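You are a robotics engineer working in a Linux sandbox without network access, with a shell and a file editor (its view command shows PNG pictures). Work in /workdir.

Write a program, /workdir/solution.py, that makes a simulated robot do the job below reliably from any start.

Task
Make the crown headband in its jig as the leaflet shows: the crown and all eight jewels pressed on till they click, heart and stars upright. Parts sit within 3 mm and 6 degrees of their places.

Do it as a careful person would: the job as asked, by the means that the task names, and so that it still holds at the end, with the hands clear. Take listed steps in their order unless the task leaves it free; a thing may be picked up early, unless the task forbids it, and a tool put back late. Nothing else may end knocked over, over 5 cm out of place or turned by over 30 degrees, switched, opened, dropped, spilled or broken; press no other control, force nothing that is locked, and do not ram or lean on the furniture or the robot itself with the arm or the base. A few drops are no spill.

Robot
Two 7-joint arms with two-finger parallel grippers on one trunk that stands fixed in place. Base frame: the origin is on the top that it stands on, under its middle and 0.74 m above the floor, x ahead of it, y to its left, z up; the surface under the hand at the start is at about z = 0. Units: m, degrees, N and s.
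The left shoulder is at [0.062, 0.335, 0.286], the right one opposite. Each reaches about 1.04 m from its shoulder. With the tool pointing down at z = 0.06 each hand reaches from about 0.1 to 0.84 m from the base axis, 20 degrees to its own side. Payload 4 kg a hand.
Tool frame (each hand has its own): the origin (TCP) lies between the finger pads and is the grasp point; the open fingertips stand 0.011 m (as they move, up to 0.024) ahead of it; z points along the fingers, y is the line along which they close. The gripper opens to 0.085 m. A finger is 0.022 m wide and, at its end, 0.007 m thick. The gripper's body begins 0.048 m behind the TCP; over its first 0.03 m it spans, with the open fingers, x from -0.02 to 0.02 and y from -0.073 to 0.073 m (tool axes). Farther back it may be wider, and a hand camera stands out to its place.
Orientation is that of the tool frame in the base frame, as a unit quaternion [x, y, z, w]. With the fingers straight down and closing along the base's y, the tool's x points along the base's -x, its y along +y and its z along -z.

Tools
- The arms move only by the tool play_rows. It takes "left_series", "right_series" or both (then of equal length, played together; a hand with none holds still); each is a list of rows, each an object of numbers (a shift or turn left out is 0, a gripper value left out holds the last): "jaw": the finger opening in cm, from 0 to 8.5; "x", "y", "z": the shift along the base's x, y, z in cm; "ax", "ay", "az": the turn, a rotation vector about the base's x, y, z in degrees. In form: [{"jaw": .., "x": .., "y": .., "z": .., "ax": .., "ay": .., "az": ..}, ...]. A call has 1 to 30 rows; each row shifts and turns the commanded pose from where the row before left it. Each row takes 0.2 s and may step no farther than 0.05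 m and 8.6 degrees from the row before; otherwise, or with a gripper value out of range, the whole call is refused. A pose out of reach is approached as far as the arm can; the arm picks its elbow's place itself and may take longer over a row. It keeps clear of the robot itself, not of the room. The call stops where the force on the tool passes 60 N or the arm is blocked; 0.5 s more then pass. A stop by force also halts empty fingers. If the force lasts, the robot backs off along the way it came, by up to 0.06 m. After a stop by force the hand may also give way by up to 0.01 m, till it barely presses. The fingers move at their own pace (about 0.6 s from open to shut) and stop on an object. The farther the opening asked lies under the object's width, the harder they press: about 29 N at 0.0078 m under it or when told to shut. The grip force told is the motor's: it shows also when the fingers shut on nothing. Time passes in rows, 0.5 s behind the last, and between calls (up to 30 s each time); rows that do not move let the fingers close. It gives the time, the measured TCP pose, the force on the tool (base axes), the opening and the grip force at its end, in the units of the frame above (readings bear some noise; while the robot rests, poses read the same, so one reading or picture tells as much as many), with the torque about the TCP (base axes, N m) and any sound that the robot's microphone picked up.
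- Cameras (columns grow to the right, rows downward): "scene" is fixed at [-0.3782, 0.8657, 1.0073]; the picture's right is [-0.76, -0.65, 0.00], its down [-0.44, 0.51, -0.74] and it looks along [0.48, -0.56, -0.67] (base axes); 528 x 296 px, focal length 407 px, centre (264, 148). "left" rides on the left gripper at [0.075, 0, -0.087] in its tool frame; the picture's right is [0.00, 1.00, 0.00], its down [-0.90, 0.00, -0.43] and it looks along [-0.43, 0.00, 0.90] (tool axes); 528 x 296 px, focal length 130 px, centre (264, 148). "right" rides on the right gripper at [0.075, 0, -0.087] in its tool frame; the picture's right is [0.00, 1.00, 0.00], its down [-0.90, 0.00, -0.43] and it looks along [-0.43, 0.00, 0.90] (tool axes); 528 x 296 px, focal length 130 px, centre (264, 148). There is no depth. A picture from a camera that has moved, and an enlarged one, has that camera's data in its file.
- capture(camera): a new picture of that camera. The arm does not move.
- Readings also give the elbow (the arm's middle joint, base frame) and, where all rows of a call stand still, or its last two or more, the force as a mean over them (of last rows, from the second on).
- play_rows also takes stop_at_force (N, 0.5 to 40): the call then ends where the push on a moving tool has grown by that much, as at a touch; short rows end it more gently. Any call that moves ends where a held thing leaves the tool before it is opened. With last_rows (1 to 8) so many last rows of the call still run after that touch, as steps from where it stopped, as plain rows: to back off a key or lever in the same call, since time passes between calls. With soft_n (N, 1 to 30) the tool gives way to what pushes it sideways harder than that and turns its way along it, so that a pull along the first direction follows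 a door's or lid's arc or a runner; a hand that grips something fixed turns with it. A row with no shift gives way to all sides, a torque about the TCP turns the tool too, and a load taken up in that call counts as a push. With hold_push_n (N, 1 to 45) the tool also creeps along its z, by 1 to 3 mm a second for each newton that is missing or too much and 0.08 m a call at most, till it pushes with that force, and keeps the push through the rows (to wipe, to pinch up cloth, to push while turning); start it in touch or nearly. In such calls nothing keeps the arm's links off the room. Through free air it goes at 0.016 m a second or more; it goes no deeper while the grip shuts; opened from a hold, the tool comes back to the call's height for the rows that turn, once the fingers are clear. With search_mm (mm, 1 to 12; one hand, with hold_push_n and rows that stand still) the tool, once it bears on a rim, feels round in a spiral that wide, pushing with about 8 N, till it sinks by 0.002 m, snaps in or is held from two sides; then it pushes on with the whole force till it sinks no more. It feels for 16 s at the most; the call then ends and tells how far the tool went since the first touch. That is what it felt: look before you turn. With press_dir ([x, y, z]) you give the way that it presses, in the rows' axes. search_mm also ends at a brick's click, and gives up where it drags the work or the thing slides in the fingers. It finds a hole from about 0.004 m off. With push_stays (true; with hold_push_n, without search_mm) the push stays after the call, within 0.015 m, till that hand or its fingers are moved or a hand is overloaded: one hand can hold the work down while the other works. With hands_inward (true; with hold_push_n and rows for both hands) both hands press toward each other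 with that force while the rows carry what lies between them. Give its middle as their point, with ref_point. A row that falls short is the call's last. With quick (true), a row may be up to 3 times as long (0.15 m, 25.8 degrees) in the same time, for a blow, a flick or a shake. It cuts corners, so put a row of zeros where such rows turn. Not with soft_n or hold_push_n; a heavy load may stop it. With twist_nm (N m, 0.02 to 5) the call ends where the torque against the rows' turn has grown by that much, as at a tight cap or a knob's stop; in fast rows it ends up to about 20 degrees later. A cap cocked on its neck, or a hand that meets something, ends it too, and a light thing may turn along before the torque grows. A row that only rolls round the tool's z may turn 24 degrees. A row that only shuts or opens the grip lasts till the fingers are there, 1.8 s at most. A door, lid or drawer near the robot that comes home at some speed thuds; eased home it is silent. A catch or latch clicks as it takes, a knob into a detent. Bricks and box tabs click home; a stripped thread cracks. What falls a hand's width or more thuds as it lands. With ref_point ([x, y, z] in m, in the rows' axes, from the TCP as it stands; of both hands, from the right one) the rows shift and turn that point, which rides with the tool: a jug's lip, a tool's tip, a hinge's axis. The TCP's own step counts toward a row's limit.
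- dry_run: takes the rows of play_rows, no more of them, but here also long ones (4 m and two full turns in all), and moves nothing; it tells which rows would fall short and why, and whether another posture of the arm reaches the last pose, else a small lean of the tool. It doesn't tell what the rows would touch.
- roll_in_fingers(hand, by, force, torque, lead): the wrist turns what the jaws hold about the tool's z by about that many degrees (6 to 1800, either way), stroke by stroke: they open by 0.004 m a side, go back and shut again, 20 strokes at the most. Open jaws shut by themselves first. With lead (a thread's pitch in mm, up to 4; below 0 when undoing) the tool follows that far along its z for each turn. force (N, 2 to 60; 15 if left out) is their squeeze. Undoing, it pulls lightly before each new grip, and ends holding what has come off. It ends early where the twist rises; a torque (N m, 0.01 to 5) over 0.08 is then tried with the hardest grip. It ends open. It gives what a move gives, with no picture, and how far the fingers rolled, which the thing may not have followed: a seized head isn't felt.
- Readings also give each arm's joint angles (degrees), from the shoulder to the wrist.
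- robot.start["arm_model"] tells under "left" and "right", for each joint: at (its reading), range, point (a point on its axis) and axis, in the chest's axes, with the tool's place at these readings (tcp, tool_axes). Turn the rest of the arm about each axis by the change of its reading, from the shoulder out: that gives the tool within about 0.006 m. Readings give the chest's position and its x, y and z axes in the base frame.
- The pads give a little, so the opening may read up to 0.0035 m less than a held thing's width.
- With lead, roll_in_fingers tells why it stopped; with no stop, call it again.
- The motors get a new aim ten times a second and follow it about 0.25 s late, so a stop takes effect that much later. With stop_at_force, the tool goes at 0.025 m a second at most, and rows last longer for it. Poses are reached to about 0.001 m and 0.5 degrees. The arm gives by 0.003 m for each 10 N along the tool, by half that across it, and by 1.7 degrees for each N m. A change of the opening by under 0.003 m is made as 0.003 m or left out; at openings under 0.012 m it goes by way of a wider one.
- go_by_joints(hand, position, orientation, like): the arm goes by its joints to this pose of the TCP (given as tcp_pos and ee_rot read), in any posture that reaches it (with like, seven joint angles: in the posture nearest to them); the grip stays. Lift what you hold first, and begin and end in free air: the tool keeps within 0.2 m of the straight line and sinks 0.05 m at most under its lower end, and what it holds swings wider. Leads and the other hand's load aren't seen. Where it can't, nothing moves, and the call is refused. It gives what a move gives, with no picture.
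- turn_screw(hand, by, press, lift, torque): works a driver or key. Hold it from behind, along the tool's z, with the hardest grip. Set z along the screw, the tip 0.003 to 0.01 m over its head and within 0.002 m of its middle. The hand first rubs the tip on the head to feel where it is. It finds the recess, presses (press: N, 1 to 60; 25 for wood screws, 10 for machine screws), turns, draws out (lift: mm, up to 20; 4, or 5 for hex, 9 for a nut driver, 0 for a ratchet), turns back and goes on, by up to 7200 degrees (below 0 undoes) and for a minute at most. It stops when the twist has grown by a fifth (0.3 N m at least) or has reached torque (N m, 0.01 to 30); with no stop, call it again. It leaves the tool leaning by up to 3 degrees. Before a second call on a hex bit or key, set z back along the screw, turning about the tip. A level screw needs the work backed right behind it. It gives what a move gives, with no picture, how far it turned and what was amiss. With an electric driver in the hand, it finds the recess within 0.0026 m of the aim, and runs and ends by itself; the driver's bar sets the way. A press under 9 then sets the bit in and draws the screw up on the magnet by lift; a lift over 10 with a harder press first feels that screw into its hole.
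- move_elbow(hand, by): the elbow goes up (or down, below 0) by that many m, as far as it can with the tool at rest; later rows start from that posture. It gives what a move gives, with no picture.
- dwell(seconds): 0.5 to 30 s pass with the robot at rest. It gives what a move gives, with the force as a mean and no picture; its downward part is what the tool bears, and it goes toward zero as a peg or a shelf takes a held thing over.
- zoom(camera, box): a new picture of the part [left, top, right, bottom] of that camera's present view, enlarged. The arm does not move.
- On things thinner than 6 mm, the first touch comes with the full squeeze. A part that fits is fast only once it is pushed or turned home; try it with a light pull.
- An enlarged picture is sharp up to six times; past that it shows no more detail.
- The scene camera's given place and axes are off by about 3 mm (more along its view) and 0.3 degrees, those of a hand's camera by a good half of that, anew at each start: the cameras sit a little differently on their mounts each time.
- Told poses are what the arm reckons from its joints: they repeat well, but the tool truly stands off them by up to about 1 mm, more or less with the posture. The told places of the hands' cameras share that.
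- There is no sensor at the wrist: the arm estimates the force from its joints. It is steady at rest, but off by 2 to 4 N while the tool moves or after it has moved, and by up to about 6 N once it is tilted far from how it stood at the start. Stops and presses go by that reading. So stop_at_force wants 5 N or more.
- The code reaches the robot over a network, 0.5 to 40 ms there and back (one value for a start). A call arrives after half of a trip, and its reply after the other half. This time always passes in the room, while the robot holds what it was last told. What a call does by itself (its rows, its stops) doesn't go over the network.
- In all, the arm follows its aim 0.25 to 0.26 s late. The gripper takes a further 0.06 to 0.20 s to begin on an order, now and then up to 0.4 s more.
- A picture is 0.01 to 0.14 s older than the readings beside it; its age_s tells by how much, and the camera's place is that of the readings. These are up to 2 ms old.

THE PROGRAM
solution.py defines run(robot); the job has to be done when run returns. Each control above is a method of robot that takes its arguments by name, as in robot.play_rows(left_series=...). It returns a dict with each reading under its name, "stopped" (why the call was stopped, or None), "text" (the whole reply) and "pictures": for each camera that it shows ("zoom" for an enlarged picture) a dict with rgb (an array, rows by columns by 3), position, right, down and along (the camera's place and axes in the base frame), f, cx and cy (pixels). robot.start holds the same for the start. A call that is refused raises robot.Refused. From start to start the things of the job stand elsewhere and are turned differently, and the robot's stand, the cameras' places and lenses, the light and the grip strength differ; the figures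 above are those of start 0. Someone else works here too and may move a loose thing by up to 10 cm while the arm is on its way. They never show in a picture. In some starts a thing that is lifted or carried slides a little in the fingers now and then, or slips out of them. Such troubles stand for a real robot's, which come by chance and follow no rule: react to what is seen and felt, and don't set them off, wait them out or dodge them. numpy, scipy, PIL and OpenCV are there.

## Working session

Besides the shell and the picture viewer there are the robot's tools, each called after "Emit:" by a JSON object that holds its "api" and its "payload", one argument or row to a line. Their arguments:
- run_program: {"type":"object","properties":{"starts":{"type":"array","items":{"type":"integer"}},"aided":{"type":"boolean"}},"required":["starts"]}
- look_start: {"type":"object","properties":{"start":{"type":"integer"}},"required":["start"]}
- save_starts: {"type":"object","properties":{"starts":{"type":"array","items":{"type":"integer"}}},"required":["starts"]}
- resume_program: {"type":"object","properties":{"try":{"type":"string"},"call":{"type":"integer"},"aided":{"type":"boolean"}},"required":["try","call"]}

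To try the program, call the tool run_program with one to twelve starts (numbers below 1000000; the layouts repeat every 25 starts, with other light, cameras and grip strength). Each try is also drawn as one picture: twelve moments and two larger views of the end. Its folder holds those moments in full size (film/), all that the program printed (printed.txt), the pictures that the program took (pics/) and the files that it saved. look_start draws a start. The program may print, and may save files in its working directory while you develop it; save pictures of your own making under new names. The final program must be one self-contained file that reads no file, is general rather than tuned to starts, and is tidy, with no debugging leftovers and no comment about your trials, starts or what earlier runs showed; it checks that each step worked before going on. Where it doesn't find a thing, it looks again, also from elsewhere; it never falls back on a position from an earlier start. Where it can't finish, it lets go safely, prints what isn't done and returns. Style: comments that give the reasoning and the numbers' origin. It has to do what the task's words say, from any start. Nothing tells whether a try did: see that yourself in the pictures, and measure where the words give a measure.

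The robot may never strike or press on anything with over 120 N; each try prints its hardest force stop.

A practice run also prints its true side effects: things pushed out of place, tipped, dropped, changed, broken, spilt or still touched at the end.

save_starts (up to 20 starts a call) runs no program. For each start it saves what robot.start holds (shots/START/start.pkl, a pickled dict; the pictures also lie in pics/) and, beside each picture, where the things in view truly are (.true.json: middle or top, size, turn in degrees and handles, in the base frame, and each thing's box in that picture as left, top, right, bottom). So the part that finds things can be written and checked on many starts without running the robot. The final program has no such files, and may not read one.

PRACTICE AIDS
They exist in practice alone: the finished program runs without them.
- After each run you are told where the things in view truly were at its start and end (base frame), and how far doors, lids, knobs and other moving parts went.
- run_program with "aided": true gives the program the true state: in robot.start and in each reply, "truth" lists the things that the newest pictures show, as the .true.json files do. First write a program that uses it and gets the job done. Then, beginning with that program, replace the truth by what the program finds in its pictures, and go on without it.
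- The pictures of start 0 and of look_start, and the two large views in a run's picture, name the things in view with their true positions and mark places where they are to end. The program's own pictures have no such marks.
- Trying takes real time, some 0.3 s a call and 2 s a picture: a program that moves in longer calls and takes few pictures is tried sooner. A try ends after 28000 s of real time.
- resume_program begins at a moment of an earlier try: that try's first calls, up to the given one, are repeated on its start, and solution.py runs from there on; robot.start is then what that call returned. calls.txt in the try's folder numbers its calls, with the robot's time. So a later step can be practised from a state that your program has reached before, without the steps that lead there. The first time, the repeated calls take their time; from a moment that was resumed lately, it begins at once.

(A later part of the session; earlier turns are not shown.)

```bash
cd /workdir && cat build.sh && wc -l src/*.py && cat src/p1_head.py src/p2_parts.py
```

```text
#!/bin/bash
cd /workdir
if [ "$1" = final ]; then cat src/p[1-9]*.py > solution.py; else cat src/p[1-9]*.py my/dbg.py "$@" > solution.py; fi
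python3 -m py_compile solution.py && wc -l solution.py
   91 src/p1_head.py
  182 src/p2_parts.py
  456 src/p3_vision.py
  197 src/p4_arm.py
  730 src/p5_job.py
 1656 total
"""Make the crown headband in its jig: the crown first, then the heart, the stars and the round jewels.

The hand cameras are calibrated on their own finger pads. Each part is found by its colour and
then measured by fitting its known outline to the edges in enlarged pictures: where it lies, how
it sits in the fingers, and where it has to go. A part counts as done when it has clicked and is
seen in its place. A jewel that slips out and falls over is searched for by its edges and tipped
upright on the tray. Lengths are in metres and angles in degrees unless noted.
"""
import re
from itertools import chain, product

import cv2
import numpy as np
from scipy import ndimage
from scipy.optimize import least_squares
from scipy.spatial.transform import Rotation

MM = 0.001


# ---------------------------------------------------------------------------------------------
# Poses, as 4 x 4 matrices
# ---------------------------------------------------------------------------------------------

def pose(position=(0, 0, 0), rotation=np.eye(3)):
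    T = np.eye(4)
    T[:3, :3], T[:3, 3] = rotation, position
    return T


def shift(x=0.0, y=0.0, z=0.0):
    return pose((x, y, z))


def turn(axis, degrees):
    return pose(rotation=Rotation.from_euler(axis, degrees, degrees=True).as_matrix())


def nudge(step):
    """The pose for three shifts and a rotation vector in radians."""
    return pose(step[:3], Rotation.from_rotvec(step[3:]).as_matrix())


def inv(T):
    return np.linalg.inv(T)


def apply(T, points):
    return np.asarray(points, float) @ T[:3, :3].T + T[:3, 3]


def unit(v):
    return v / np.linalg.norm(v, axis=-1, keepdims=True)


def wrap(angle, period=360.0):
    return (angle + period / 2) % period - period / 2


def yaw_of(T):
    return np.degrees(np.arctan2(T[1, 0], T[0, 0]))


def tilt_of(T):
    return np.degrees(np.arccos(np.clip(T[2, 2], -1, 1)))


def turn_between(A, B):
    """Rotation vector in degrees and base axes that takes A's orientation to B's."""
    return Rotation.from_matrix(B[:3, :3] @ A[:3, :3].T).as_rotvec(degrees=True)


def flat(x, y, z, yaw):
    return shift(x, y, z) @ turn('z', yaw)


def raised(T, by):
    return shift(z=by) @ T


def distance(A, B):
    return np.linalg.norm(A[:3, 3] - B[:3, 3])


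def angle(A, B):
    return np.linalg.norm(turn_between(A, B))


# The fingers straight down, closing along y, with the camera on the -x side.
DOWN = turn('y', 180)

# ---------------------------------------------------------------------------------------------
# The parts' shapes, measured in rectified close-ups. In each part's frame y points to its top
# as the leaflet draws it, z out of its face, and the outline lies in z = 0.
# ---------------------------------------------------------------------------------------------

class Outline:
    """Points along edges, each with the edge's direction and the direction out of the shape."""

    def __init__(self, points, along, outward):
        self.points, self.along, self.outward = (np.array(a, float) for a in (points, along, outward))

    @classmethod
    def of_polygon(cls, corners, spacing, margin):
        """Corners in mm, anticlockwise; a margin is left at each corner, where edges blur together."""
        points, along = [], []
        for a, b in zip(corners, np.roll(corners, -1, axis=0)):
            length = np.linalg.norm(b - a)
            count = max(1, round((length - 2 * margin) / spacing))
            for s in margin + (np.arange(count) + 0.5) / count * (length - 2 * margin):
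                points.append([*(a + (b - a) * s / length), 0])
                along.append([*((b - a) / length), 0])
        return cls(np.array(points) * MM, along, np.cross(along, [0, 0, 1]))

    def where(self, keep):
        return Outline(self.points[keep], self.along[keep], self.outward[keep])

    def hollow(self):
        return Outline(self.points, self.along, -self.outward)

    def __add__(self, other):
        return Outline(np.r_[self.points, other.points], np.r_[self.along, other.along],
                       np.r_[self.outward, other.outward])


def mirrored(right_half):
    """The polygon that is symmetric about x = 0, from its right half listed bottom to top."""
    return np.array(right_half + [(-x, y) for x, y in right_half[::-1] if x], float)


def ring(radii, count, centre=(0, 0)):
    """A regular polygon with a corner at the top; with two radii, a star."""
    a = np.radians(90 + 360 * np.arange(count) / count)
    return np.resize(radii, count)[:, None] * np.c_[np.cos(a), np.sin(a)] + centre


# The crown: a plate with five spikes, each ending in a disc. Its frame lies in the top face.
DISCS = [(-60.0, 5.8), (-32.0, 23.8), (0.0, 37.0), (32.0, 23.8), (60.0, 5.8)]
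DISC_RADIUS = 8.85
CROWN_ARC_Y = -28.5
CROWN_BODY = mirrored([(10.0, CROWN_ARC_Y), (26.6, -33.2), (41.1, -42.3), DISCS[4], (40.2, -3.8),
                       DISCS[3], (15.0, 9.5), DISCS[2]])
CROWN_POLYGONS = [CROWN_BODY] + [ring(DISC_RADIUS, 24, c) for c in DISCS]
CROWN_THICK, PEGS = 7.0 * MM, 7.0 * MM
BETWEEN_PEGS = (0, -18.0 * MM, 0)


def crown_outline():
    body = Outline.of_polygon(CROWN_BODY, 1.6, 1.5)
    from_discs = np.linalg.norm(body.points[:, None, :2] / MM - DISCS, axis=2).min(axis=1)
    outline = body.where(from_discs > DISC_RADIUS + 1.5)
    for corners in CROWN_POLYGONS[1:]:
        disc = Outline.of_polygon(corners, 3, 0)
        depth = [cv2.pointPolygonTest(CROWN_BODY.astype(np.float32), tuple(p[:2] / MM), True) for p in disc.points]
        outline += disc.where(np.array(depth) < -1.5)
    return outline


CROWN_OUTLINE = crown_outline()

# The band's tab. Its frame lies in the top face, midway between the two holes.
TAB_Z = 20.0 * MM
HOLE_X = 15.0
TAB_CORNERS = mirrored([(24.0, -8.0), (24.0, 7.0)])
HOLES = [ring(3.05, 16, (x, 0)) for x in (-HOLE_X, HOLE_X)]
BAND = mirrored([(0, -11.5), (16, -14), (31, -22), (45, -37), (54, -57), (56, -78), (52, -100), (41, -123),
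                 (44, -125), (55, -102), (60, -78), (57.5, -56), (48, -35), (33, -19), (17, -10.5), (0, -8)])


def tab_outline():
    rim = Outline.of_polygon(TAB_CORNERS, 1.0, 1.5)
    outline = rim.where(rim.outward[:, 1] > -0.5)  # the lower side runs into the band
    for corners in HOLES:
        outline += Outline.of_polygon(corners, 2, 0).hollow()
    return outline


TAB_OUTLINE = tab_outline()
BAND_HUE = 338
BLOCK = shift(0, -70 * MM, -2 * MM)  # the middle of the flat block that the band is bent round
# Where the crown's frame lies when its pegs are home in the holes.
CROWN_SEAT = shift(y=-BETWEEN_PEGS[1], z=7.5 * MM)

# A jewel is a faceted stone on an upright silver setting. Its frame lies over the socket,
# level with the stone's rim; the polygons are that rim.
SETTING = 8.3 * MM
STONE = 3.7 * MM
STUD = 3.7 * MM  # how far a stud of the crown goes into the socket
TRAY_Z = 4.0 * MM
PAD_WIDTH, PAD_THICK = 22.0 * MM, 8.0 * MM


class Grip:
    """The pads laid against a shape: they close along its y turned by angle, across mm to the side."""

    def __init__(self, polygons, angle, across=0.0, cost=0.0):
        edge = np.concatenate([Outline.of_polygon(p, 0.2, 0).points for p in polygons])
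        x, y, _ = apply(turn('z', -angle), edge).T
        y = y[np.abs(x - across * MM) < PAD_WIDTH / 2]
        self.angle, self.width, self.cost = angle, np.ptp(y), cost
        self.frame = turn('z', angle) @ shift(across * MM, y.min() + self.width / 2)


class Solid:
    """A jewel in space, about the middle of its setting, to know it by when it lies any way up.

    postures: each (tilt, turn about its own axis) in which it can rest, besides upright and upside down.
    """

    def __init__(self, corners, symmetry, postures):
        def layer(scale, z):
            return np.c_[corners * scale * MM, np.full(len(corners), z)]

        half, down = SETTING / 2, np.array([0, 0, -1.0])
        self.setting = np.array([layer(1, -half), layer(1, half)])
        self.stone = np.array([layer(0.95, half), layer(0.5, half + STONE)])
        rim, socket = Outline.of_polygon(corners, 1, 0.3), Outline.of_polygon(ring(2, 12), 1, 0)
        sides = Outline.of_polygon(corners, np.inf, 0).outward
        # Points on its edges: place, direction, and the normals of the two faces that meet there.
        edges = [(rim.points - half * down, rim.along, rim.outward, unit(rim.outward - down)),
                 (rim.points + half * down, rim.along, rim.outward, down),
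                 (socket.points + half * down, socket.along, down, down)]
        edges += [(layer(1, z * half), down, sides, np.roll(sides, 1, axis=0)) for z in np.linspace(-0.75, 0.75, 5)]
        self.points, self.along, *self.faces = np.concatenate([np.broadcast_arrays(*e) for e in edges], axis=1)
        self.rests = [turn('z', a) @ turn('x', tilt) for tilt in (0, 180) for a in range(0, symmetry, 6)]
        self.rests += [turn('z', a) @ turn('x', tilt) @ turn('z', b) for tilt, b in postures for a in range(0, 360, 10)]

    def height(self, T):
        """How far the middle is over the ground when the jewel is turned like T."""
        return -(np.r_[self.setting, self.stone] @ T[2, :3]).min()


class Kind:
    """A kind of part. Its sides go down by thick; rest_z is its frame's usual height at the start."""

    def __init__(self, name, hue, polygons, outline, symmetry, thick, rest_z, grips, solid=None):
        self.name, self.hue, self.polygons, self.outline, self.solid = name, hue, polygons, outline, solid
        self.symmetry, self.thick, self.rest_z = symmetry, thick, rest_z
        self.grips = [Grip(polygons, *grip) for grip in grips]
        self.radius = np.linalg.norm(outline.points, axis=1).max()


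def jewel(name, hue, corners, symmetry, grips, postures):
    return Kind(name, hue, [corners], Outline.of_polygon(corners, 0.6, 0.7), symmetry, SETTING, TRAY_Z + SETTING, grips,
                Solid(corners, symmetry, postures))


# Each spike of the crown stands square on a piece of its arc, which gives five grips. The outer
# ones cost more: the crown tends to pivot in them when it is pressed.
CROWN = Kind('crown', None, CROWN_POLYGONS, CROWN_OUTLINE, 360, CROWN_THICK, 18 * MM,
             [(0, 0, 0), (-15.8, 25, 3), (15.8, -25, 3), (-32.1, 48, 8), (32.1, -48, 8)])
# The jewels are held point against two points, or by a flat: either way they can't turn.
# They can rest on each side that lies under their middle, and a round one on a facet too.
HEART = jewel('red heart', 358, mirrored([(0, -11.8), (6.0, -6.8), (10.6, -1.05), (11.75, 3.75), (9.3, 8.6),
                                          (4.85, 9.4), (0, 5.6)]), 360, [(0,), (51.3, 0, 6), (-51.3, 0, 6)],
              [(90, side) for side in (51.3, -51.3, 116.8, -116.8, 180)])
STAR = jewel('blue star', 212, ring((11.3, 6.3), 10), 72, [(0,)], [(90, 0)])
PURPLE, PINK, GREEN = (jewel(name + ' round jewel', hue, ring(7.7, 10), 36, [(18,)], [(90, 18), (141, 18)])
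                       for name, hue in (('purple', 268), ('pink', 340), ('green', 110)))
JEWELS = [HEART, STAR, PURPLE, PINK, GREEN]

# The leaflet's steps 3, 4 and 5 in their order: which jewel goes on which stud of the crown (mm).
STEPS = [(HEART, (0.0, -8.0)), (STAR, (-30.0, -17.1)), (STAR, (30.0, -17.1)), (PURPLE, DISCS[2]),
         (PINK, DISCS[1]), (PINK, DISCS[3]), (GREEN, DISCS[0]), (GREEN, DISCS[4])]

# The leaflet stands like an easel. Its frame lies in the middle of its front bottom edge, with y
# pointing back. It is known by where its face is coloured and where blank (mm across, mm up).
LEAFLET_HALF_WIDTH, LEAFLET_HEIGHT, LEAFLET_DEPTH, LEAFLET_SLOPE = 0.21, 0.265, 0.195, 60.0
LEAFLET_COLOURED = [(-148, 228), (-48, 214), (15, 178), (45, 175), (80, 170), (52, 203), (158, 215), (88, 258),
                    (190, 258), (-150, 75), (-40, 98), (-8, 92), (128, 87), (-140, 131)]
LEAFLET_BLANK = [(-152, 185), (-57, 168), (147, 168), (-160, 32), (-35, 42), (128, 42), (-90, 110), (35, 50),
                 (75, 70), (185, 70), (-70, 255), (30, 245), (135, 288), (60, 20), (-90, 20), (190, 20)]
```

```bash
cd /workdir && cat src/p4_arm.py
```

```text
# ---------------------------------------------------------------------------------------------
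# The arms
# ---------------------------------------------------------------------------------------------

# Link lengths from the arm model: shoulder to elbow, elbow to wrist, wrist to TCP.
UPPER_ARM, FOREARM, WRIST_TO_TCP = 0.4208, 0.3145, 0.3095
# The elbow's stop keeps the wrist 0.243 m from the shoulder; stretched it reaches 0.735 m.
WRIST_RANGE = (0.256, 0.715)
FULL_OPENING = 0.085
# The hand as balls in the tool frame (x, y, z, radius): fingers, knuckles, body, wrist, camera.
HAND_BALLS = np.array([(0, s * 0.045, -0.005, 0.016) for s in (-1, 1)] + [(0, s * 0.052, -0.06, 0.024) for s in (-1, 1)]
                      + [(0, 0, -z, 0.048) for z in (0.11, 0.17, 0.24, 0.31)] + [(0.08, 0, -0.10, 0.032)])


class Trouble(Exception):
    """A step has not worked."""


def tip_ahead(opening):
    """How far the fingertips stand ahead of the TCP. They swing on 57 mm links, from 10.4 mm when open."""
    return np.sqrt(0.05715 ** 2 - (opening / 2 - 0.0052) ** 2) - 0.0329


def lowest_corner(tool, opening):
    return apply(tool, [(side * PAD_WIDTH / 2, 0, tip_ahead(opening)) for side in (-1, 1)])[:, 2].min()


class Arm:
    """One arm with its gripper and camera."""

    def __init__(self, robot, side):
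        self.robot, self.side = robot, side
        model = robot.start['arm_model'][side]
        self.chest = pose(robot.start['chest position'], np.array(robot.start['chest axes']).T)
        self.axes, self.points = unit(np.array(model['axis'], float)), np.array(model['point'], float)
        self.model_joints = np.array(model['at'])
        self.model_tool = pose(model['tcp'], np.array(model['tool_axes']).T)
        self.shoulder = apply(self.chest, (*self.points[0, :2], self.points[1, 2]))
        # Stretched upward, the joints turn about z and y alternately; the two arms differ in sign.
        links = self.links(np.zeros(7))
        self.signs = np.sign([(T[:3, :3] @ axis).sum() for T, axis in zip(links, self.axes)])
        self.mount, self.gains, self.focal = CAMERA, np.ones(3, np.float32), robot.start['pictures'][side]['f']
        self.read(robot.start)
        self.aim, self.clicked = self.tool, False

    def links(self, joints):
        T, frames = self.chest, []
        for axis, point, angle in zip(self.axes, self.points, np.radians(joints - self.model_joints)):
            T = T @ pose(point) @ nudge(np.r_[0, 0, 0, axis * angle]) @ pose(-point)
            frames.append(T)
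        return frames

    def tool_at(self, joints):
        return self.links(joints)[-1] @ self.model_tool

    def joints_for(self, T):
        """Joint angles with the elbow straight up, or None where T is out of reach or near a stop."""
        wrist = apply(T, (0, 0, -WRIST_TO_TCP)) - self.shoulder
        far = np.linalg.norm(wrist)
        if not WRIST_RANGE[0] < far < WRIST_RANGE[1]:
            return None
        swing = np.degrees(np.arctan2(wrist[1], wrist[0]))
        lift = np.degrees(np.arccos(wrist[2] / far)
                          - np.arccos((UPPER_ARM ** 2 + far ** 2 - FOREARM ** 2) / (2 * UPPER_ARM * far)))
        bend = np.degrees(np.arccos((far ** 2 - UPPER_ARM ** 2 - FOREARM ** 2) / (2 * UPPER_ARM * FOREARM)))
        rest = inv(turn('z', swing) @ turn('y', lift + bend)) @ T @ turn('z', 180)
        plain = Rotation.from_matrix(rest[:3, :3]).as_euler('ZYZ', degrees=True)
        turned_over = wrap(plain * (1, -1, 1) + (180, 0, 180))
        for twist, tip, roll in sorted((plain, turned_over), key=lambda angles: abs(angles[0])):
            if max(abs(twist), abs(roll)) < 160 and 10 < abs(tip) < 110:
                return self.signs * [swing, lift, 0, bend, twist, tip, roll]
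        return None

    def body(self, T, joints, hand=HAND_BALLS):
        """The arm as balls in the base frame, with its tool at T. The links are 9 cm thick."""
        swing, lift = (self.signs * joints)[:2]
        elbow = self.shoulder + apply(turn('z', swing) @ turn('y', lift), (0, 0, UPPER_ARM))
        links = np.r_[np.linspace(self.shoulder, elbow, 8)[3:], np.linspace(elbow, apply(T, (0, 0, -WRIST_TO_TCP)), 7)[1:-1]]
        return np.r_[np.c_[links, np.full(len(links), 0.045)], np.c_[apply(T, hand[:, :3]), hand[:, 3]]]

    def lifted(self, T, height):
        """T raised to this height, or as near to it as the arm reaches."""
        for rise in np.arange(height - T[2, 3], 0.005, -0.015):
            if self.joints_for(raised(T, rise)) is not None:
                return raised(T, rise)
        return T

    def read(self, reply):
        self.reply = reply
        self.tool = pose(reply[self.side + '_tcp_pos'], Rotation.from_quat(reply[self.side + '_ee_rot']).as_matrix())
        self.opening = reply[self.side + '_width']
        self.force = np.array(reply[self.side + '_ft_force'])
        self.joints = np.array(reply[self.side + '_joint angles'])

    def play(self, rows, **options):
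        """Play rows; True if they ran to their end. A stop leaves the commanded pose where the tool is."""
        self.read(self.robot.play_rows(**{self.side + '_series': rows}, **options))
        for sound in re.findall(r'\b(snap|click|pop)', self.reply['text']):
            self.clicked = sound != 'pop'  # a fit that springs open again pops
        if self.reply['stopped']:
            self.aim = self.tool
        return not self.reply['stopped']

    def move(self, goal, step=0.02, opening=None, **options):
        """Go straight to goal in rows of this length, and let the arm settle there."""
        way, rotation = goal[:3, 3] - self.aim[:3, 3], turn_between(self.aim, goal)
        count = int(np.clip(np.ceil(max(np.linalg.norm(way) / step, np.linalg.norm(rotation) / 5)), 1, 29))
        row = dict(zip(('x', 'y', 'z', 'ax', 'ay', 'az'), (np.r_[100 * way, rotation] / count).tolist()))
        if opening is not None:
            row['jaw'] = 100 * float(opening)
        self.aim = goal
        return self.play([row] * count + [{'z': 0.0}], **options)

    def grip(self, opening):
        return self.play([{'jaw': 100 * float(opening)}, {'z': 0.0}, {'z': 0.0}])

    def touch_down(self, height, depths):
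        """Sink to these depths under a height (mm) till the tool is held up; False if it never is."""
        lag = (self.tool - self.aim)[2, 3]
        for depth in depths:
            self.move(raised(self.aim, height - depth * MM - self.aim[2, 3]), 0.002)
            # A lag of 1.3 mm is a push of about 3 N, and more than the joints' sticking gives.
            if (self.tool - self.aim)[2, 3] > lag + 1.3 * MM:
                return True
        return False

    def swing_to(self, goal):
        """Go by the joints. Long turns in rows would let the elbow drift down toward the table."""
        self.read(self.robot.go_by_joints(
            hand=self.side, position=goal[:3, 3].tolist(), like=self.joints_for(goal).tolist(),
            orientation=Rotation.from_matrix(goal[:3, :3]).as_quat().tolist()))
        if self.reply['stopped']:
            self.aim = self.tool
            return False
        self.aim = goal
        return self.play([{'z': 0.0}]) and distance(self.tool, goal) < 5 * MM

    def view_of(self, picture):
        # The told camera axes give the tool's orientation to more digits than its quaternion does.
        tool = pose(self.tool[:3, 3], (told_frame(picture) @ inv(CAMERA))[:3, :3])
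        return View(picture, tool @ self.mount, self.gains, tool, self.opening)

    def look_around(self):
        picture = self.robot.capture(camera=self.side)['pictures'][self.side]
        self.gains = white_balance(picture['rgb'])
        return self.view_of(picture)

    def zoom(self, middle, factor):
        half = np.array([WIDTH, HEIGHT]) / (2 * factor)
        middle = np.clip(middle, half, (WIDTH, HEIGHT) - half)
        box = np.r_[middle - half, middle + half].clip(0, (WIDTH, HEIGHT) * 2)
        return self.robot.zoom(camera=self.side, box=box.tolist())['pictures']['zoom']

    def look_at(self, T, half_x, half_y):
        """The largest picture of a rectangle about frame T; beyond six times it would gain nothing."""
        p = apply(inv(self.tool @ self.mount) @ T, [(i * half_x, j * half_y, 0) for i in (-1, 1) for j in (-1, 1)])
        uv = self.focal * p[:, :2] / np.maximum(p[:, 2:], 0.01) + (WIDTH / 2, HEIGHT / 2)
        factor = np.clip(((WIDTH, HEIGHT) / (np.ptp(uv, axis=0) + 4)).min(), 1, 6)
        return self.view_of(self.zoom((uv.min(axis=0) + uv.max(axis=0)) / 2, factor))

    def calibrate(self):
        """Measure the camera's mount on the open fingers, which lie just under the picture's middle."""
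        mount, quality = calibrate_mount(self.zoom((WIDTH / 2, HEIGHT / 2 + 51), 3), self.opening)
        if quality > 0.6:
            self.mount = mount
        return quality > 0.6


def gap_between(some, others):
    """The narrowest gap between two sets of balls."""
    return (np.linalg.norm(some[:, None, :3] - others[:, :3], axis=2) - some[:, 3:] - others[:, 3]).min()


class Room:
    """What the arms have to keep clear of: the leaflet, the walls, the camera pole and their own bases."""

    # The jig stands square on a bench in a corner. Pictures put the walls this far right of its tab and behind it.
    WALLS = np.array([0.66, 0.42])

    def __init__(self, tab, leaflet, arms):
        self.to_tab, self.to_leaflet = inv(tab), inv(leaflet)
        # Upright cylinders (x, y, radius, height): the pole's foot, the pole, the two bases.
        self.posts = np.array([(0, 0, 0.065, 0.10), (0, 0, 0.025, 1.0)]
                              + [(*arm.shoulder[:2], 0.05, 0.33) for arm in arms])

    def clearance(self, balls):
        centres = balls[:, :3]
        x, y, z = apply(self.to_leaflet, centres).T
        slope = np.radians(LEAFLET_SLOPE)
        leaflet = np.max([z * np.cos(slope) - y * np.sin(slope), np.abs(x) - LEAFLET_HALF_WIDTH,
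                          z - LEAFLET_HEIGHT, y - LEAFLET_DEPTH], axis=0)
        posts = np.maximum(np.linalg.norm(centres[:, None, :2] - self.posts[:, :2], axis=2) - self.posts[:, 2],
                           centres[:, 2:] - self.posts[:, 3])
        walls = self.WALLS - apply(self.to_tab, centres)[:, :2]
        return (np.c_[leaflet, posts, walls].min(axis=1) - balls[:, 3]).min()
```

```bash
cd /workdir && sed -n 1,330p src/p5_job.py
```

```text
# ---------------------------------------------------------------------------------------------
# The job
# ---------------------------------------------------------------------------------------------

HIGH = 0.33  # a TCP height that clears the leaflet
HOVER = 0.09  # over a grip for the first close look: the camera sees the whole crown past the fingers
NEAR = 0.03  # for the second look; the two lines of sight differ by 12 degrees, which gives the height
CARRY_Z = 0.055  # a carried part's underside passes the tallest thing on the jig by 15 mm
JAW_GAP = 4 * MM  # room for each finger beside a part
TIP_GAP = 1.5 * MM  # the fingertips stay this far over a part's underside
TOUCH = 8  # N; the force estimate wanders by up to 4 N while the arm moves
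FIRM = 32  # N; push fits take 30 N at the most
ATTEMPTS = 16
# A jewel that has slipped out may lie on the jig or on the crown, not only on the tray; its apparent size tells.
LEVELS = (TRAY_Z + SETTING, 0.024, 0.036)
IN_SIGHT = shift(0.05)  # in the tool frame: clear of the fingers, and nearly under the camera
DETOURS = [None, (0, 0), (0.07, 0), (-0.07, 0), (0, 0.07), (0, -0.07)]  # a stop halfway, and how far aside
# A socket takes its pin from about 1 mm off. After a miss, try round it (mm, in the tool frame; x first,
# because the camera looks along it).
SEARCH = np.r_[[(0, 0)], ring(1.2, 6)[[0, 3, 1, 4, 2, 5], ::-1], [(0, 0)], ring(2.2, 6), [(0, 0)]]
# The tool's leans as it takes a fallen jewel and as it sets it down. Toward its camera it may lean by
# 30 degrees, away from it by 58, and still pass over what lies on the tray.
TIPPING_LEANS = (-30, -15, 0, 15, 30, 45, 58)


class Plan:
    """How a part is taken and set: hold is the tool's pose in the part's frame."""

    def __init__(self, kind, arm, grip, hold, part, spin):
        self.kind, self.arm, self.grip, self.hold = kind, arm, grip, hold
        self.part, self.spin = part, spin  # spin: how the part's frame ends up turned on its seat
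        self.open = min(FULL_OPENING, grip.width + 2 * JAW_GAP)
        self.shut = max(0.0, grip.width - 0.012)  # the full squeeze comes at 8 mm under the width
        self.held_at = grip.width  # the opening as it reads with the part in the fingers

    def hand(self):
        """The hand with the part in it."""
        rim = apply(inv(self.hold), self.kind.outline.points[::6])
        return np.r_[HAND_BALLS, np.c_[rim, np.full(len(rim), self.kind.thick)]]


def tool_on(kind, grip, flip, lean):
    """The tool's pose in a part's frame. Where it leans, TIP_GAP holds for the pads' lower corner."""
    tips = -kind.thick + TIP_GAP + PAD_WIDTH / 2 * abs(np.sin(np.radians(lean)))
    # The crown is thin and one pad meets it in a single point, so that corner comes nearer to the point.
    beside = -lean / 5 * MM * (kind is CROWN)
    return grip.frame @ turn('z', flip) @ shift(beside, 0, tips) @ turn('y', lean) @ DOWN @ shift(z=-tip_ahead(grip.width))


def tool_on_fallen(kind, part, grip, first, last):
    """The tool's pose in a level frame in a fallen jewel's middle, for a tipping from the first lean to the last.

    The pads' lower corner passes just over the ground. Their other corner will end lowest, so the jewel
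    is taken as near to that one as a safe hold allows: the pads have to reach all its corners, which
    from above takes the least depth.
    """
    room, (cos, _, sin) = kind.solid.height(part) - 0.8 * MM, np.abs(turn('y', first)[0, :3])
    depth = 1.5 * MM if tilt_of(part) > 170 and abs(first) <= 30 else 0.75 * room
    beside = min(5 * MM, (room - depth * cos) / (sin + 1e-6) - PAD_WIDTH / 2)
    tips = shift(np.sign(first or -last) * beside, 0, ((PAD_WIDTH / 2 + beside) * sin - room) / cos)
    return grip.frame @ turn('y', first) @ tips @ DOWN @ shift(z=-tip_ahead(grip.width))


class Job:
    def __init__(self, robot):
        self.robot = robot
        self.arms = [Arm(robot, 'left'), Arm(robot, 'right')]
        self.arm = self.arms[0]  # the one at work
        self.room = self.leaflet = self.tab = self.crown = None
        self.views = []  # the latest wide pictures of the loose parts
        self.emptied = []  # where those pictures still show a part that has been taken since
        self.measured_from = None  # the arm, and the tool's pose, that last measured the place to be filled
        self.plan = None  # the latest one
        self.tried = []  # tool poses that have not led to the present part being on
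        self.done = []  # (kind, place in the crown's frame) of the jewels that are on
        self.holding, self.gripped = None, False  # the plan of the part in the fingers; whether this attempt took one
        self.vacant = []  # the places on the tray that jewels were taken from
        self.lost = {}  # by kind: where a jewel last left the fingers without clicking

    # ----- getting about -----

    def other(self, arm):
        return self.arms[arm is self.arms[0]]

    def route(self, arm, goal, hand):
        """The poses of the best way to goal: straight up, then one or two swings by the joints."""
        other = self.other(arm).body(self.other(arm).tool, self.other(arm).joints)

        def gap(T, joints):
            body = arm.body(T, joints, hand)
            return min(self.room.clearance(body), gap_between(body, other))

        if arm.joints_for(goal) is None:
            raise Trouble('the %s arm does not reach there' % arm.side)
        # The room is known to about 1 cm, so 3 cm are wanted, unless an end of the way has less.
        wanted = min(0.03, gap(arm.aim, arm.joints), gap(goal, arm.joints_for(goal)))
        best, lowest = None, np.inf
        for detour, height in product(DETOURS, np.arange(0, 0.37, 0.03)):
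            cost = max(0, height - min(arm.aim[2, 3], goal[2, 3])) + 0.05 * (detour is not None)
            if cost >= lowest:
                continue
            up, over = arm.lifted(arm.aim, height), arm.lifted(goal, height)
            stops, joints = [up, over], [arm.joints if up is arm.aim else arm.joints_for(up), arm.joints_for(over)]
            if detour:
                stops.insert(1, arm.lifted(shift(*detour) @ arm.tool_at(np.mean(joints, axis=0)), height))
                joints.insert(1, arm.joints_for(stops[1]))
                if joints[1] is None:
                    continue
            path = [(arm.tool_at(q), q) for a, b in zip(joints, joints[1:]) for q in np.linspace(a, b, 15)]
            legs = np.reshape([T[:3, 3] for T, _ in path], (-1, 15, 3))
            # The robot refuses a swing that bulges by over 20 cm or sags by over 5 cm.
            bulge = np.linalg.norm(legs - np.linspace(legs[:, 0], legs[:, -1], 15, axis=1), axis=2).max()
            floor = max(min(arm.aim[2, 3], goal[2, 3]) - 0.012, min(up[2, 3], over[2, 3]) - 0.035)
            if bulge > 0.18 or legs[..., 2].min() < floor:
                continue
            least = min(gap(T, q) for T, q in path)
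            cost += 10 * max(0, wanted - least)
            if cost < lowest and least > min(0.008, wanted) - 4 * MM:
                best, lowest = stops, cost
        if best is None:
            raise Trouble('no clear way for the %s arm' % arm.side)
        return best

    def travel(self, arm, goal, hand=HAND_BALLS):
        up, *swings = self.route(arm, goal, hand)
        if not ((up is arm.aim or arm.move(up)) and all(arm.swing_to(T) for T in swings)
                and (swings[-1] is goal or arm.move(goal))):
            raise Trouble('the hand was stopped on its way')

    def take_over(self, arm, tools):
        """Make this the arm at work, and park the other one clear of its way between these tool poses."""
        self.arm, other = arm, self.other(arm)
        joints = [arm.joints_for(T) for T in tools]
        swept = np.concatenate([arm.body(arm.tool_at(q), q) for q in np.linspace(joints[0], joints[-1], 5)])
        now = arm.body(arm.tool, arm.joints)
        spots = []
        for swing in range(-75, 76, 15):
            T = pose((*other.shoulder[:2], HIGH)) @ turn('z', swing) @ shift(0.27) @ turn('z', 180) @ DOWN
            body = other.body(T, other.joints_for(T))
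            if self.room.clearance(body) > 0.03 and gap_between(body, now) > 0.03:
                spots.append((min(0.15, gap_between(body, swept)) - 0.05 * distance(T, other.tool), T))
        room, best = max(spots, key=lambda spot: spot[0], default=(0, None))
        if best is not None and (other.tool[2, 3] < HIGH - 0.03
                                 or gap_between(other.body(other.tool, other.joints), swept) < room - 0.02):
            self.travel(other, best)

    def strain(self, arm, T):
        """(cost, joints) for working at tool pose T and looking from above it; None if that can't be done."""
        joints, above = arm.joints_for(T), arm.joints_for(raised(T, HOVER))
        if joints is None or above is None or np.abs(joints - above).max() > 90:
            return None
        gap = self.room.clearance(arm.body(T, joints))
        # One unit of cost is worth a degree of lean. A much twisted forearm makes for wide swings.
        cost = (400 * max(0, 0.03 - gap) + 600 * max(0, 0.02 - gap) + max(0, joints[3] - 140)
                + 25 * (max(abs(joints[4]), abs(above[4])) > 80))
        return (cost, joints) if gap > -0.01 else None

    def choose(self, kind, part, seat, view=None):
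        """The best arm, grip and lean that serve both where the part lies and on its seat.

        Near its own shoulder an arm can't hold the tool upright. It then leans about the line
        on which the fingers close, so the pads still lie flat and the part stays level.
        """
        best, lowest = None, np.inf
        spins = [turn('z', a) for a in range(0, 360, kind.symmetry)]
        for lean in sorted(range(-21, 22, 3), key=abs):
            for arm, grip, flip in product(self.arms, kind.grips, (0, 180)):
                hold = tool_on(kind, grip, flip, lean)
                base = abs(lean) + grip.cost
                if base >= lowest:
                    continue
                picks, places = ([(spin, *s) for spin in spins if self.fingers_fit(T @ spin @ grip.frame, grip.width)
                                  and (s := self.strain(arm, T @ spin @ hold))] for T in (part, seat))
                for (start, cost_1, joints_1), (end, cost_2, joints_2) in product(picks, places):
                    tool = part @ start @ hold
                    cost = (base + cost_1 + cost_2 + np.abs(joints_1 - joints_2).sum() / 80
                            + np.abs(joints_1 - arm.joints).sum() / 160
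                            + 3 * (not self.is_measured(kind, arm, seat @ end @ hold))
                            + self.penalty(tool))
                    if view is not None:
                        cost += 8 * self.wood_under_fingers(view, part @ grip.frame, grip.width)
                    if cost < lowest:
                        best, lowest = Plan(kind, arm, grip, hold, part @ start, end), cost
        if best is None:
            raise Trouble('neither arm can take the %s to its place' % kind.name)
        self.plan = best
        return best

    def penalty(self, tool):
        return 15 * sum(distance(tool, T) < 0.02 and angle(tool, T) < 25 for T in self.tried)

    def fingers_fit(self, frame, width):
        """Whether the fingers, leaning and open, stay clear of the crown's studs and of the jewels that are on."""
        if self.crown is None:
            return True
        points = [[(x * MM, y * MM, 0) for _, (x, y) in STEPS]] + [apply(T, kind.outline.points) for kind, T in self.done]
        x, y, _ = np.abs(apply(inv(frame) @ self.crown, np.concatenate(points))).T
        beside = (y > width / 2 - 2 * MM) & (y < width / 2 + JAW_GAP + PAD_THICK + 1 * MM)
        return not (beside & (x < PAD_WIDTH / 2 + 4 * MM)).any()

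    @staticmethod
    def wood_under_fingers(view, frame, width):
        """The table is grey, so colour beside the crown is wood, which may stand in a finger's way."""
        points = [(x * MM, side * (width / 2 + y * MM), -5 * MM)
                  for x, y, side in product(range(-10, 11, 4), (3, 7, 11), (-1, 1))]
        return (view.sample(view.saturation, view.project(apply(frame, points))[None]) > 0.25).mean()

    # ----- finding things -----

    def survey(self):
        """Raise the hands, calibrate their cameras, and find the leaflet and the band."""
        for arm in self.arms:
            # A hand may start astride the leaflet's top edge, so it first goes straight up.
            arm.move(raised(arm.tool, max(0, HIGH - 0.02 - arm.tool[2, 3])), 0.04, FULL_OPENING)
        scene = self.robot.start['pictures']['scene']
        views = [View(scene, told_frame(scene), white_balance(scene['rgb']))]
        pending = list(self.arms)
        # The walls aren't known yet, so the hands stay close in front of the trunk.
        for x, y, z in ((0.275, 0.17, HIGH), (0.24, 0.14, HIGH + 0.04), (0.22, 0.2, HIGH)):
            for arm in self.arms[::-1]:
                if not arm.move(shift(x, np.copysign(y, arm.shoulder[1]), z) @ DOWN, 0.04):
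                    raise Trouble('the hand was stopped on its way to look around')
            pending = [arm for arm in pending if not arm.calibrate()]
            self.views = [arm.look_around() for arm in self.arms]
            views += self.views
            self.tab = find_tab(views[1:])
            self.leaflet = None if self.tab is None else find_leaflet(views, self.tab)
            if self.leaflet is not None and not pending:
                break
        if self.leaflet is None:
            raise Trouble('the band and the leaflet were not both found')
        self.room = Room(self.tab, self.leaflet, self.arms)
        self.views += [arm.look_at(shift(0.25, arm.tool[1, 3]), 0.15, 0.35) for arm in self.arms]

    def bring(self, point, spot, yaws=range(0, 360, 30), leans=(0, -15, 15)):
        """Bring a point of either hand to this spot, pointing down, at the easiest turn; False if that fails."""
        ways = [(s[0] + 3 * (arm is not self.arm) + abs(lean) + np.abs(s[1] - arm.joints).sum() / 160, arm, T)
                for arm, yaw, lean in product(self.arms, yaws, leans)
                if (s := self.strain(arm, T := spot @ turn('z', yaw) @ turn('y', lean) @ DOWN @ inv(point)))]
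        for _, arm, T in sorted(ways, key=lambda way: way[0])[:3]:
            try:
                self.take_over(arm, [T])
                self.travel(arm, T)
                return True
            except (Trouble, self.robot.Refused) as trouble:
                print('Trouble:', trouble)
        return False

    def lookouts(self, last_seen):
        """Yields wide pictures: first those at hand, then new ones from along the table."""
        yield self.views
        spots = [self.tab @ shift(x, -0.04, 0.17) for x in (0, 0.22, -0.22, 0.42, -0.42)]
        for yaws in ((90, 270), (0, 180)):
            for spot in sorted(spots, key=lambda T: distance(T, last_seen)):
                if self.bring(IN_SIGHT, spot, yaws, [0]):
                    below = raised(self.arm.aim, -spot[2, 3]) @ shift(0.03)
                    self.views = [self.arm.look_around(), self.arm.look_at(below, 0.11, 0.16)]
                    self.emptied = []
                    yield self.views

    def seated(self):
        return [hull_of(kind, self.crown @ place) for kind, place in self.done]

    def search_by_colour(self, kind, last_seen):
        """Yields where a loose part of this kind seems to lie, to within a centimetre or two."""
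        step, rim, turn_step = (4 * MM, 10 * MM, 10) if kind is CROWN else (2 * MM, 5 * MM, 36)
        for views in self.lookouts(last_seen):
            # The leaflet's drawings look like the parts, and so do the jewels that are on.
            ignored = [leaflet_face(self.leaflet)] + self.seated() + self.emptied
            found = search_views(views, ignored, colour_map(kind), shift(*self.tab[:2, 3], kind.rest_z), 0.55, step,
                                 kind.polygons, np.arange(0, kind.symmetry, turn_step), rim, 1 if kind is CROWN else 12)
            for score, T in found:
                # From afar, bits of the pink band pass for red or pink jewels.
                from_band = -cv2.pointPolygonTest(BAND.astype(np.float32), tuple((inv(self.tab) @ T)[:2, 3] / MM), True)
                if score > (0.8 if kind in (HEART, PINK) and from_band < 16 else 0.45):
                    yield T
                    break

    def match_fallen(self, kind, rests, T, spreads=(0.025, 0.007)):
        """(score, pose, view) from ever closer pictures. The crown's discs with their studs look like settings."""
        discs = [hull_of(GREEN, self.crown @ shift(x * MM, y * MM)) for x, y in DISCS]
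        ignored = [leaflet_face(self.leaflet)] + self.seated() + discs
        for spread in spreads:
            view = self.arm.look_at(shift(*T[:3, 3]), spread + 0.015, spread + 0.015)
            guesses = [at_height(T, z, view) for z in LEVELS] if spread < 0.01 else [T]
            score, T = max((match_solid(view, kind, rests, guess, spread, ignored) for guess in guesses), key=lambda m: m[0])
        return score, T, view

    def search_by_edges(self, kind):
        """Yields where a lost jewel seems to lie. It bounces, so the search goes 0.2 m round, square by square."""
        middle = shift(*self.lost[kind][:2, 3], kind.rest_z)
        yield middle
        squares = [middle @ shift(0.08 * i, 0.08 * j) for i, j in product(range(-2, 3), repeat=2) if abs(i * j) < 4]
        squares.sort(key=lambda T: distance(T, middle))

        def in_view(square):
            x, y, z = (inv(self.arm.tool) @ square)[:3, 3]
            return z > 0.14 and -0.08 < x < 0.15 and abs(y) < 0.2

        while squares:
            square = squares.pop(next((i for i, T in enumerate(squares) if in_view(T)), 0))
            if in_view(square) or self.bring(IN_SIGHT, raised(square, 0.17)):
                score, T, _ = self.match_fallen(kind, kind.solid.rests, square, [0.042])
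                if score > 0.3:
                    yield T

    def locate(self, kind, last_seen, again):
        """A loose part's rough pose, or None. For a jewel that has been lost, also a picture of it from above."""
        if kind not in self.lost:
            return next(self.search_by_colour(kind, last_seen), None), None
        self.measured_from = None  # whatever was done to the jewel may have shifted the crown too
        searches, found = [self.search_by_colour(kind, last_seen), self.search_by_edges(kind)], []
        for rough in chain(*searches[::-1] if again else searches):
            if self.bring(IN_SIGHT, shift(*rough[:2, 3], HOVER)):
                score, T, _ = self.match_fallen(kind, kind.solid.rests, rough)
                # What still lies where the last attempt was made may be only a bolt, so other finds go first.
                rank = score - 0.1 * (np.linalg.norm((T - last_seen)[:2, 3]) < 5 * MM)
                if score > 0.33:
                    found.append((rank, T, self.arm.look_at(shift(*T[:3, 3]), 0.05, 0.05)))
                if rank > 0.42:
                    break
        return max(found, key=lambda f: f[0], default=(0, None, None))[1:]

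    def measure_tab(self, plan):
        """Measure the tab from the pose in which the crown will be set, so that the arm's errors cancel."""
        arm, edge = plan.arm, hue_edge(BAND_HUE)
        self.travel(arm, raised(self.tab @ CROWN_SEAT @ plan.hold, HOVER))
        view = arm.look_at(self.tab @ shift(y=-0.03), 0.07, 0.06)
        plane = shift(*self.tab[:3, 3])
```

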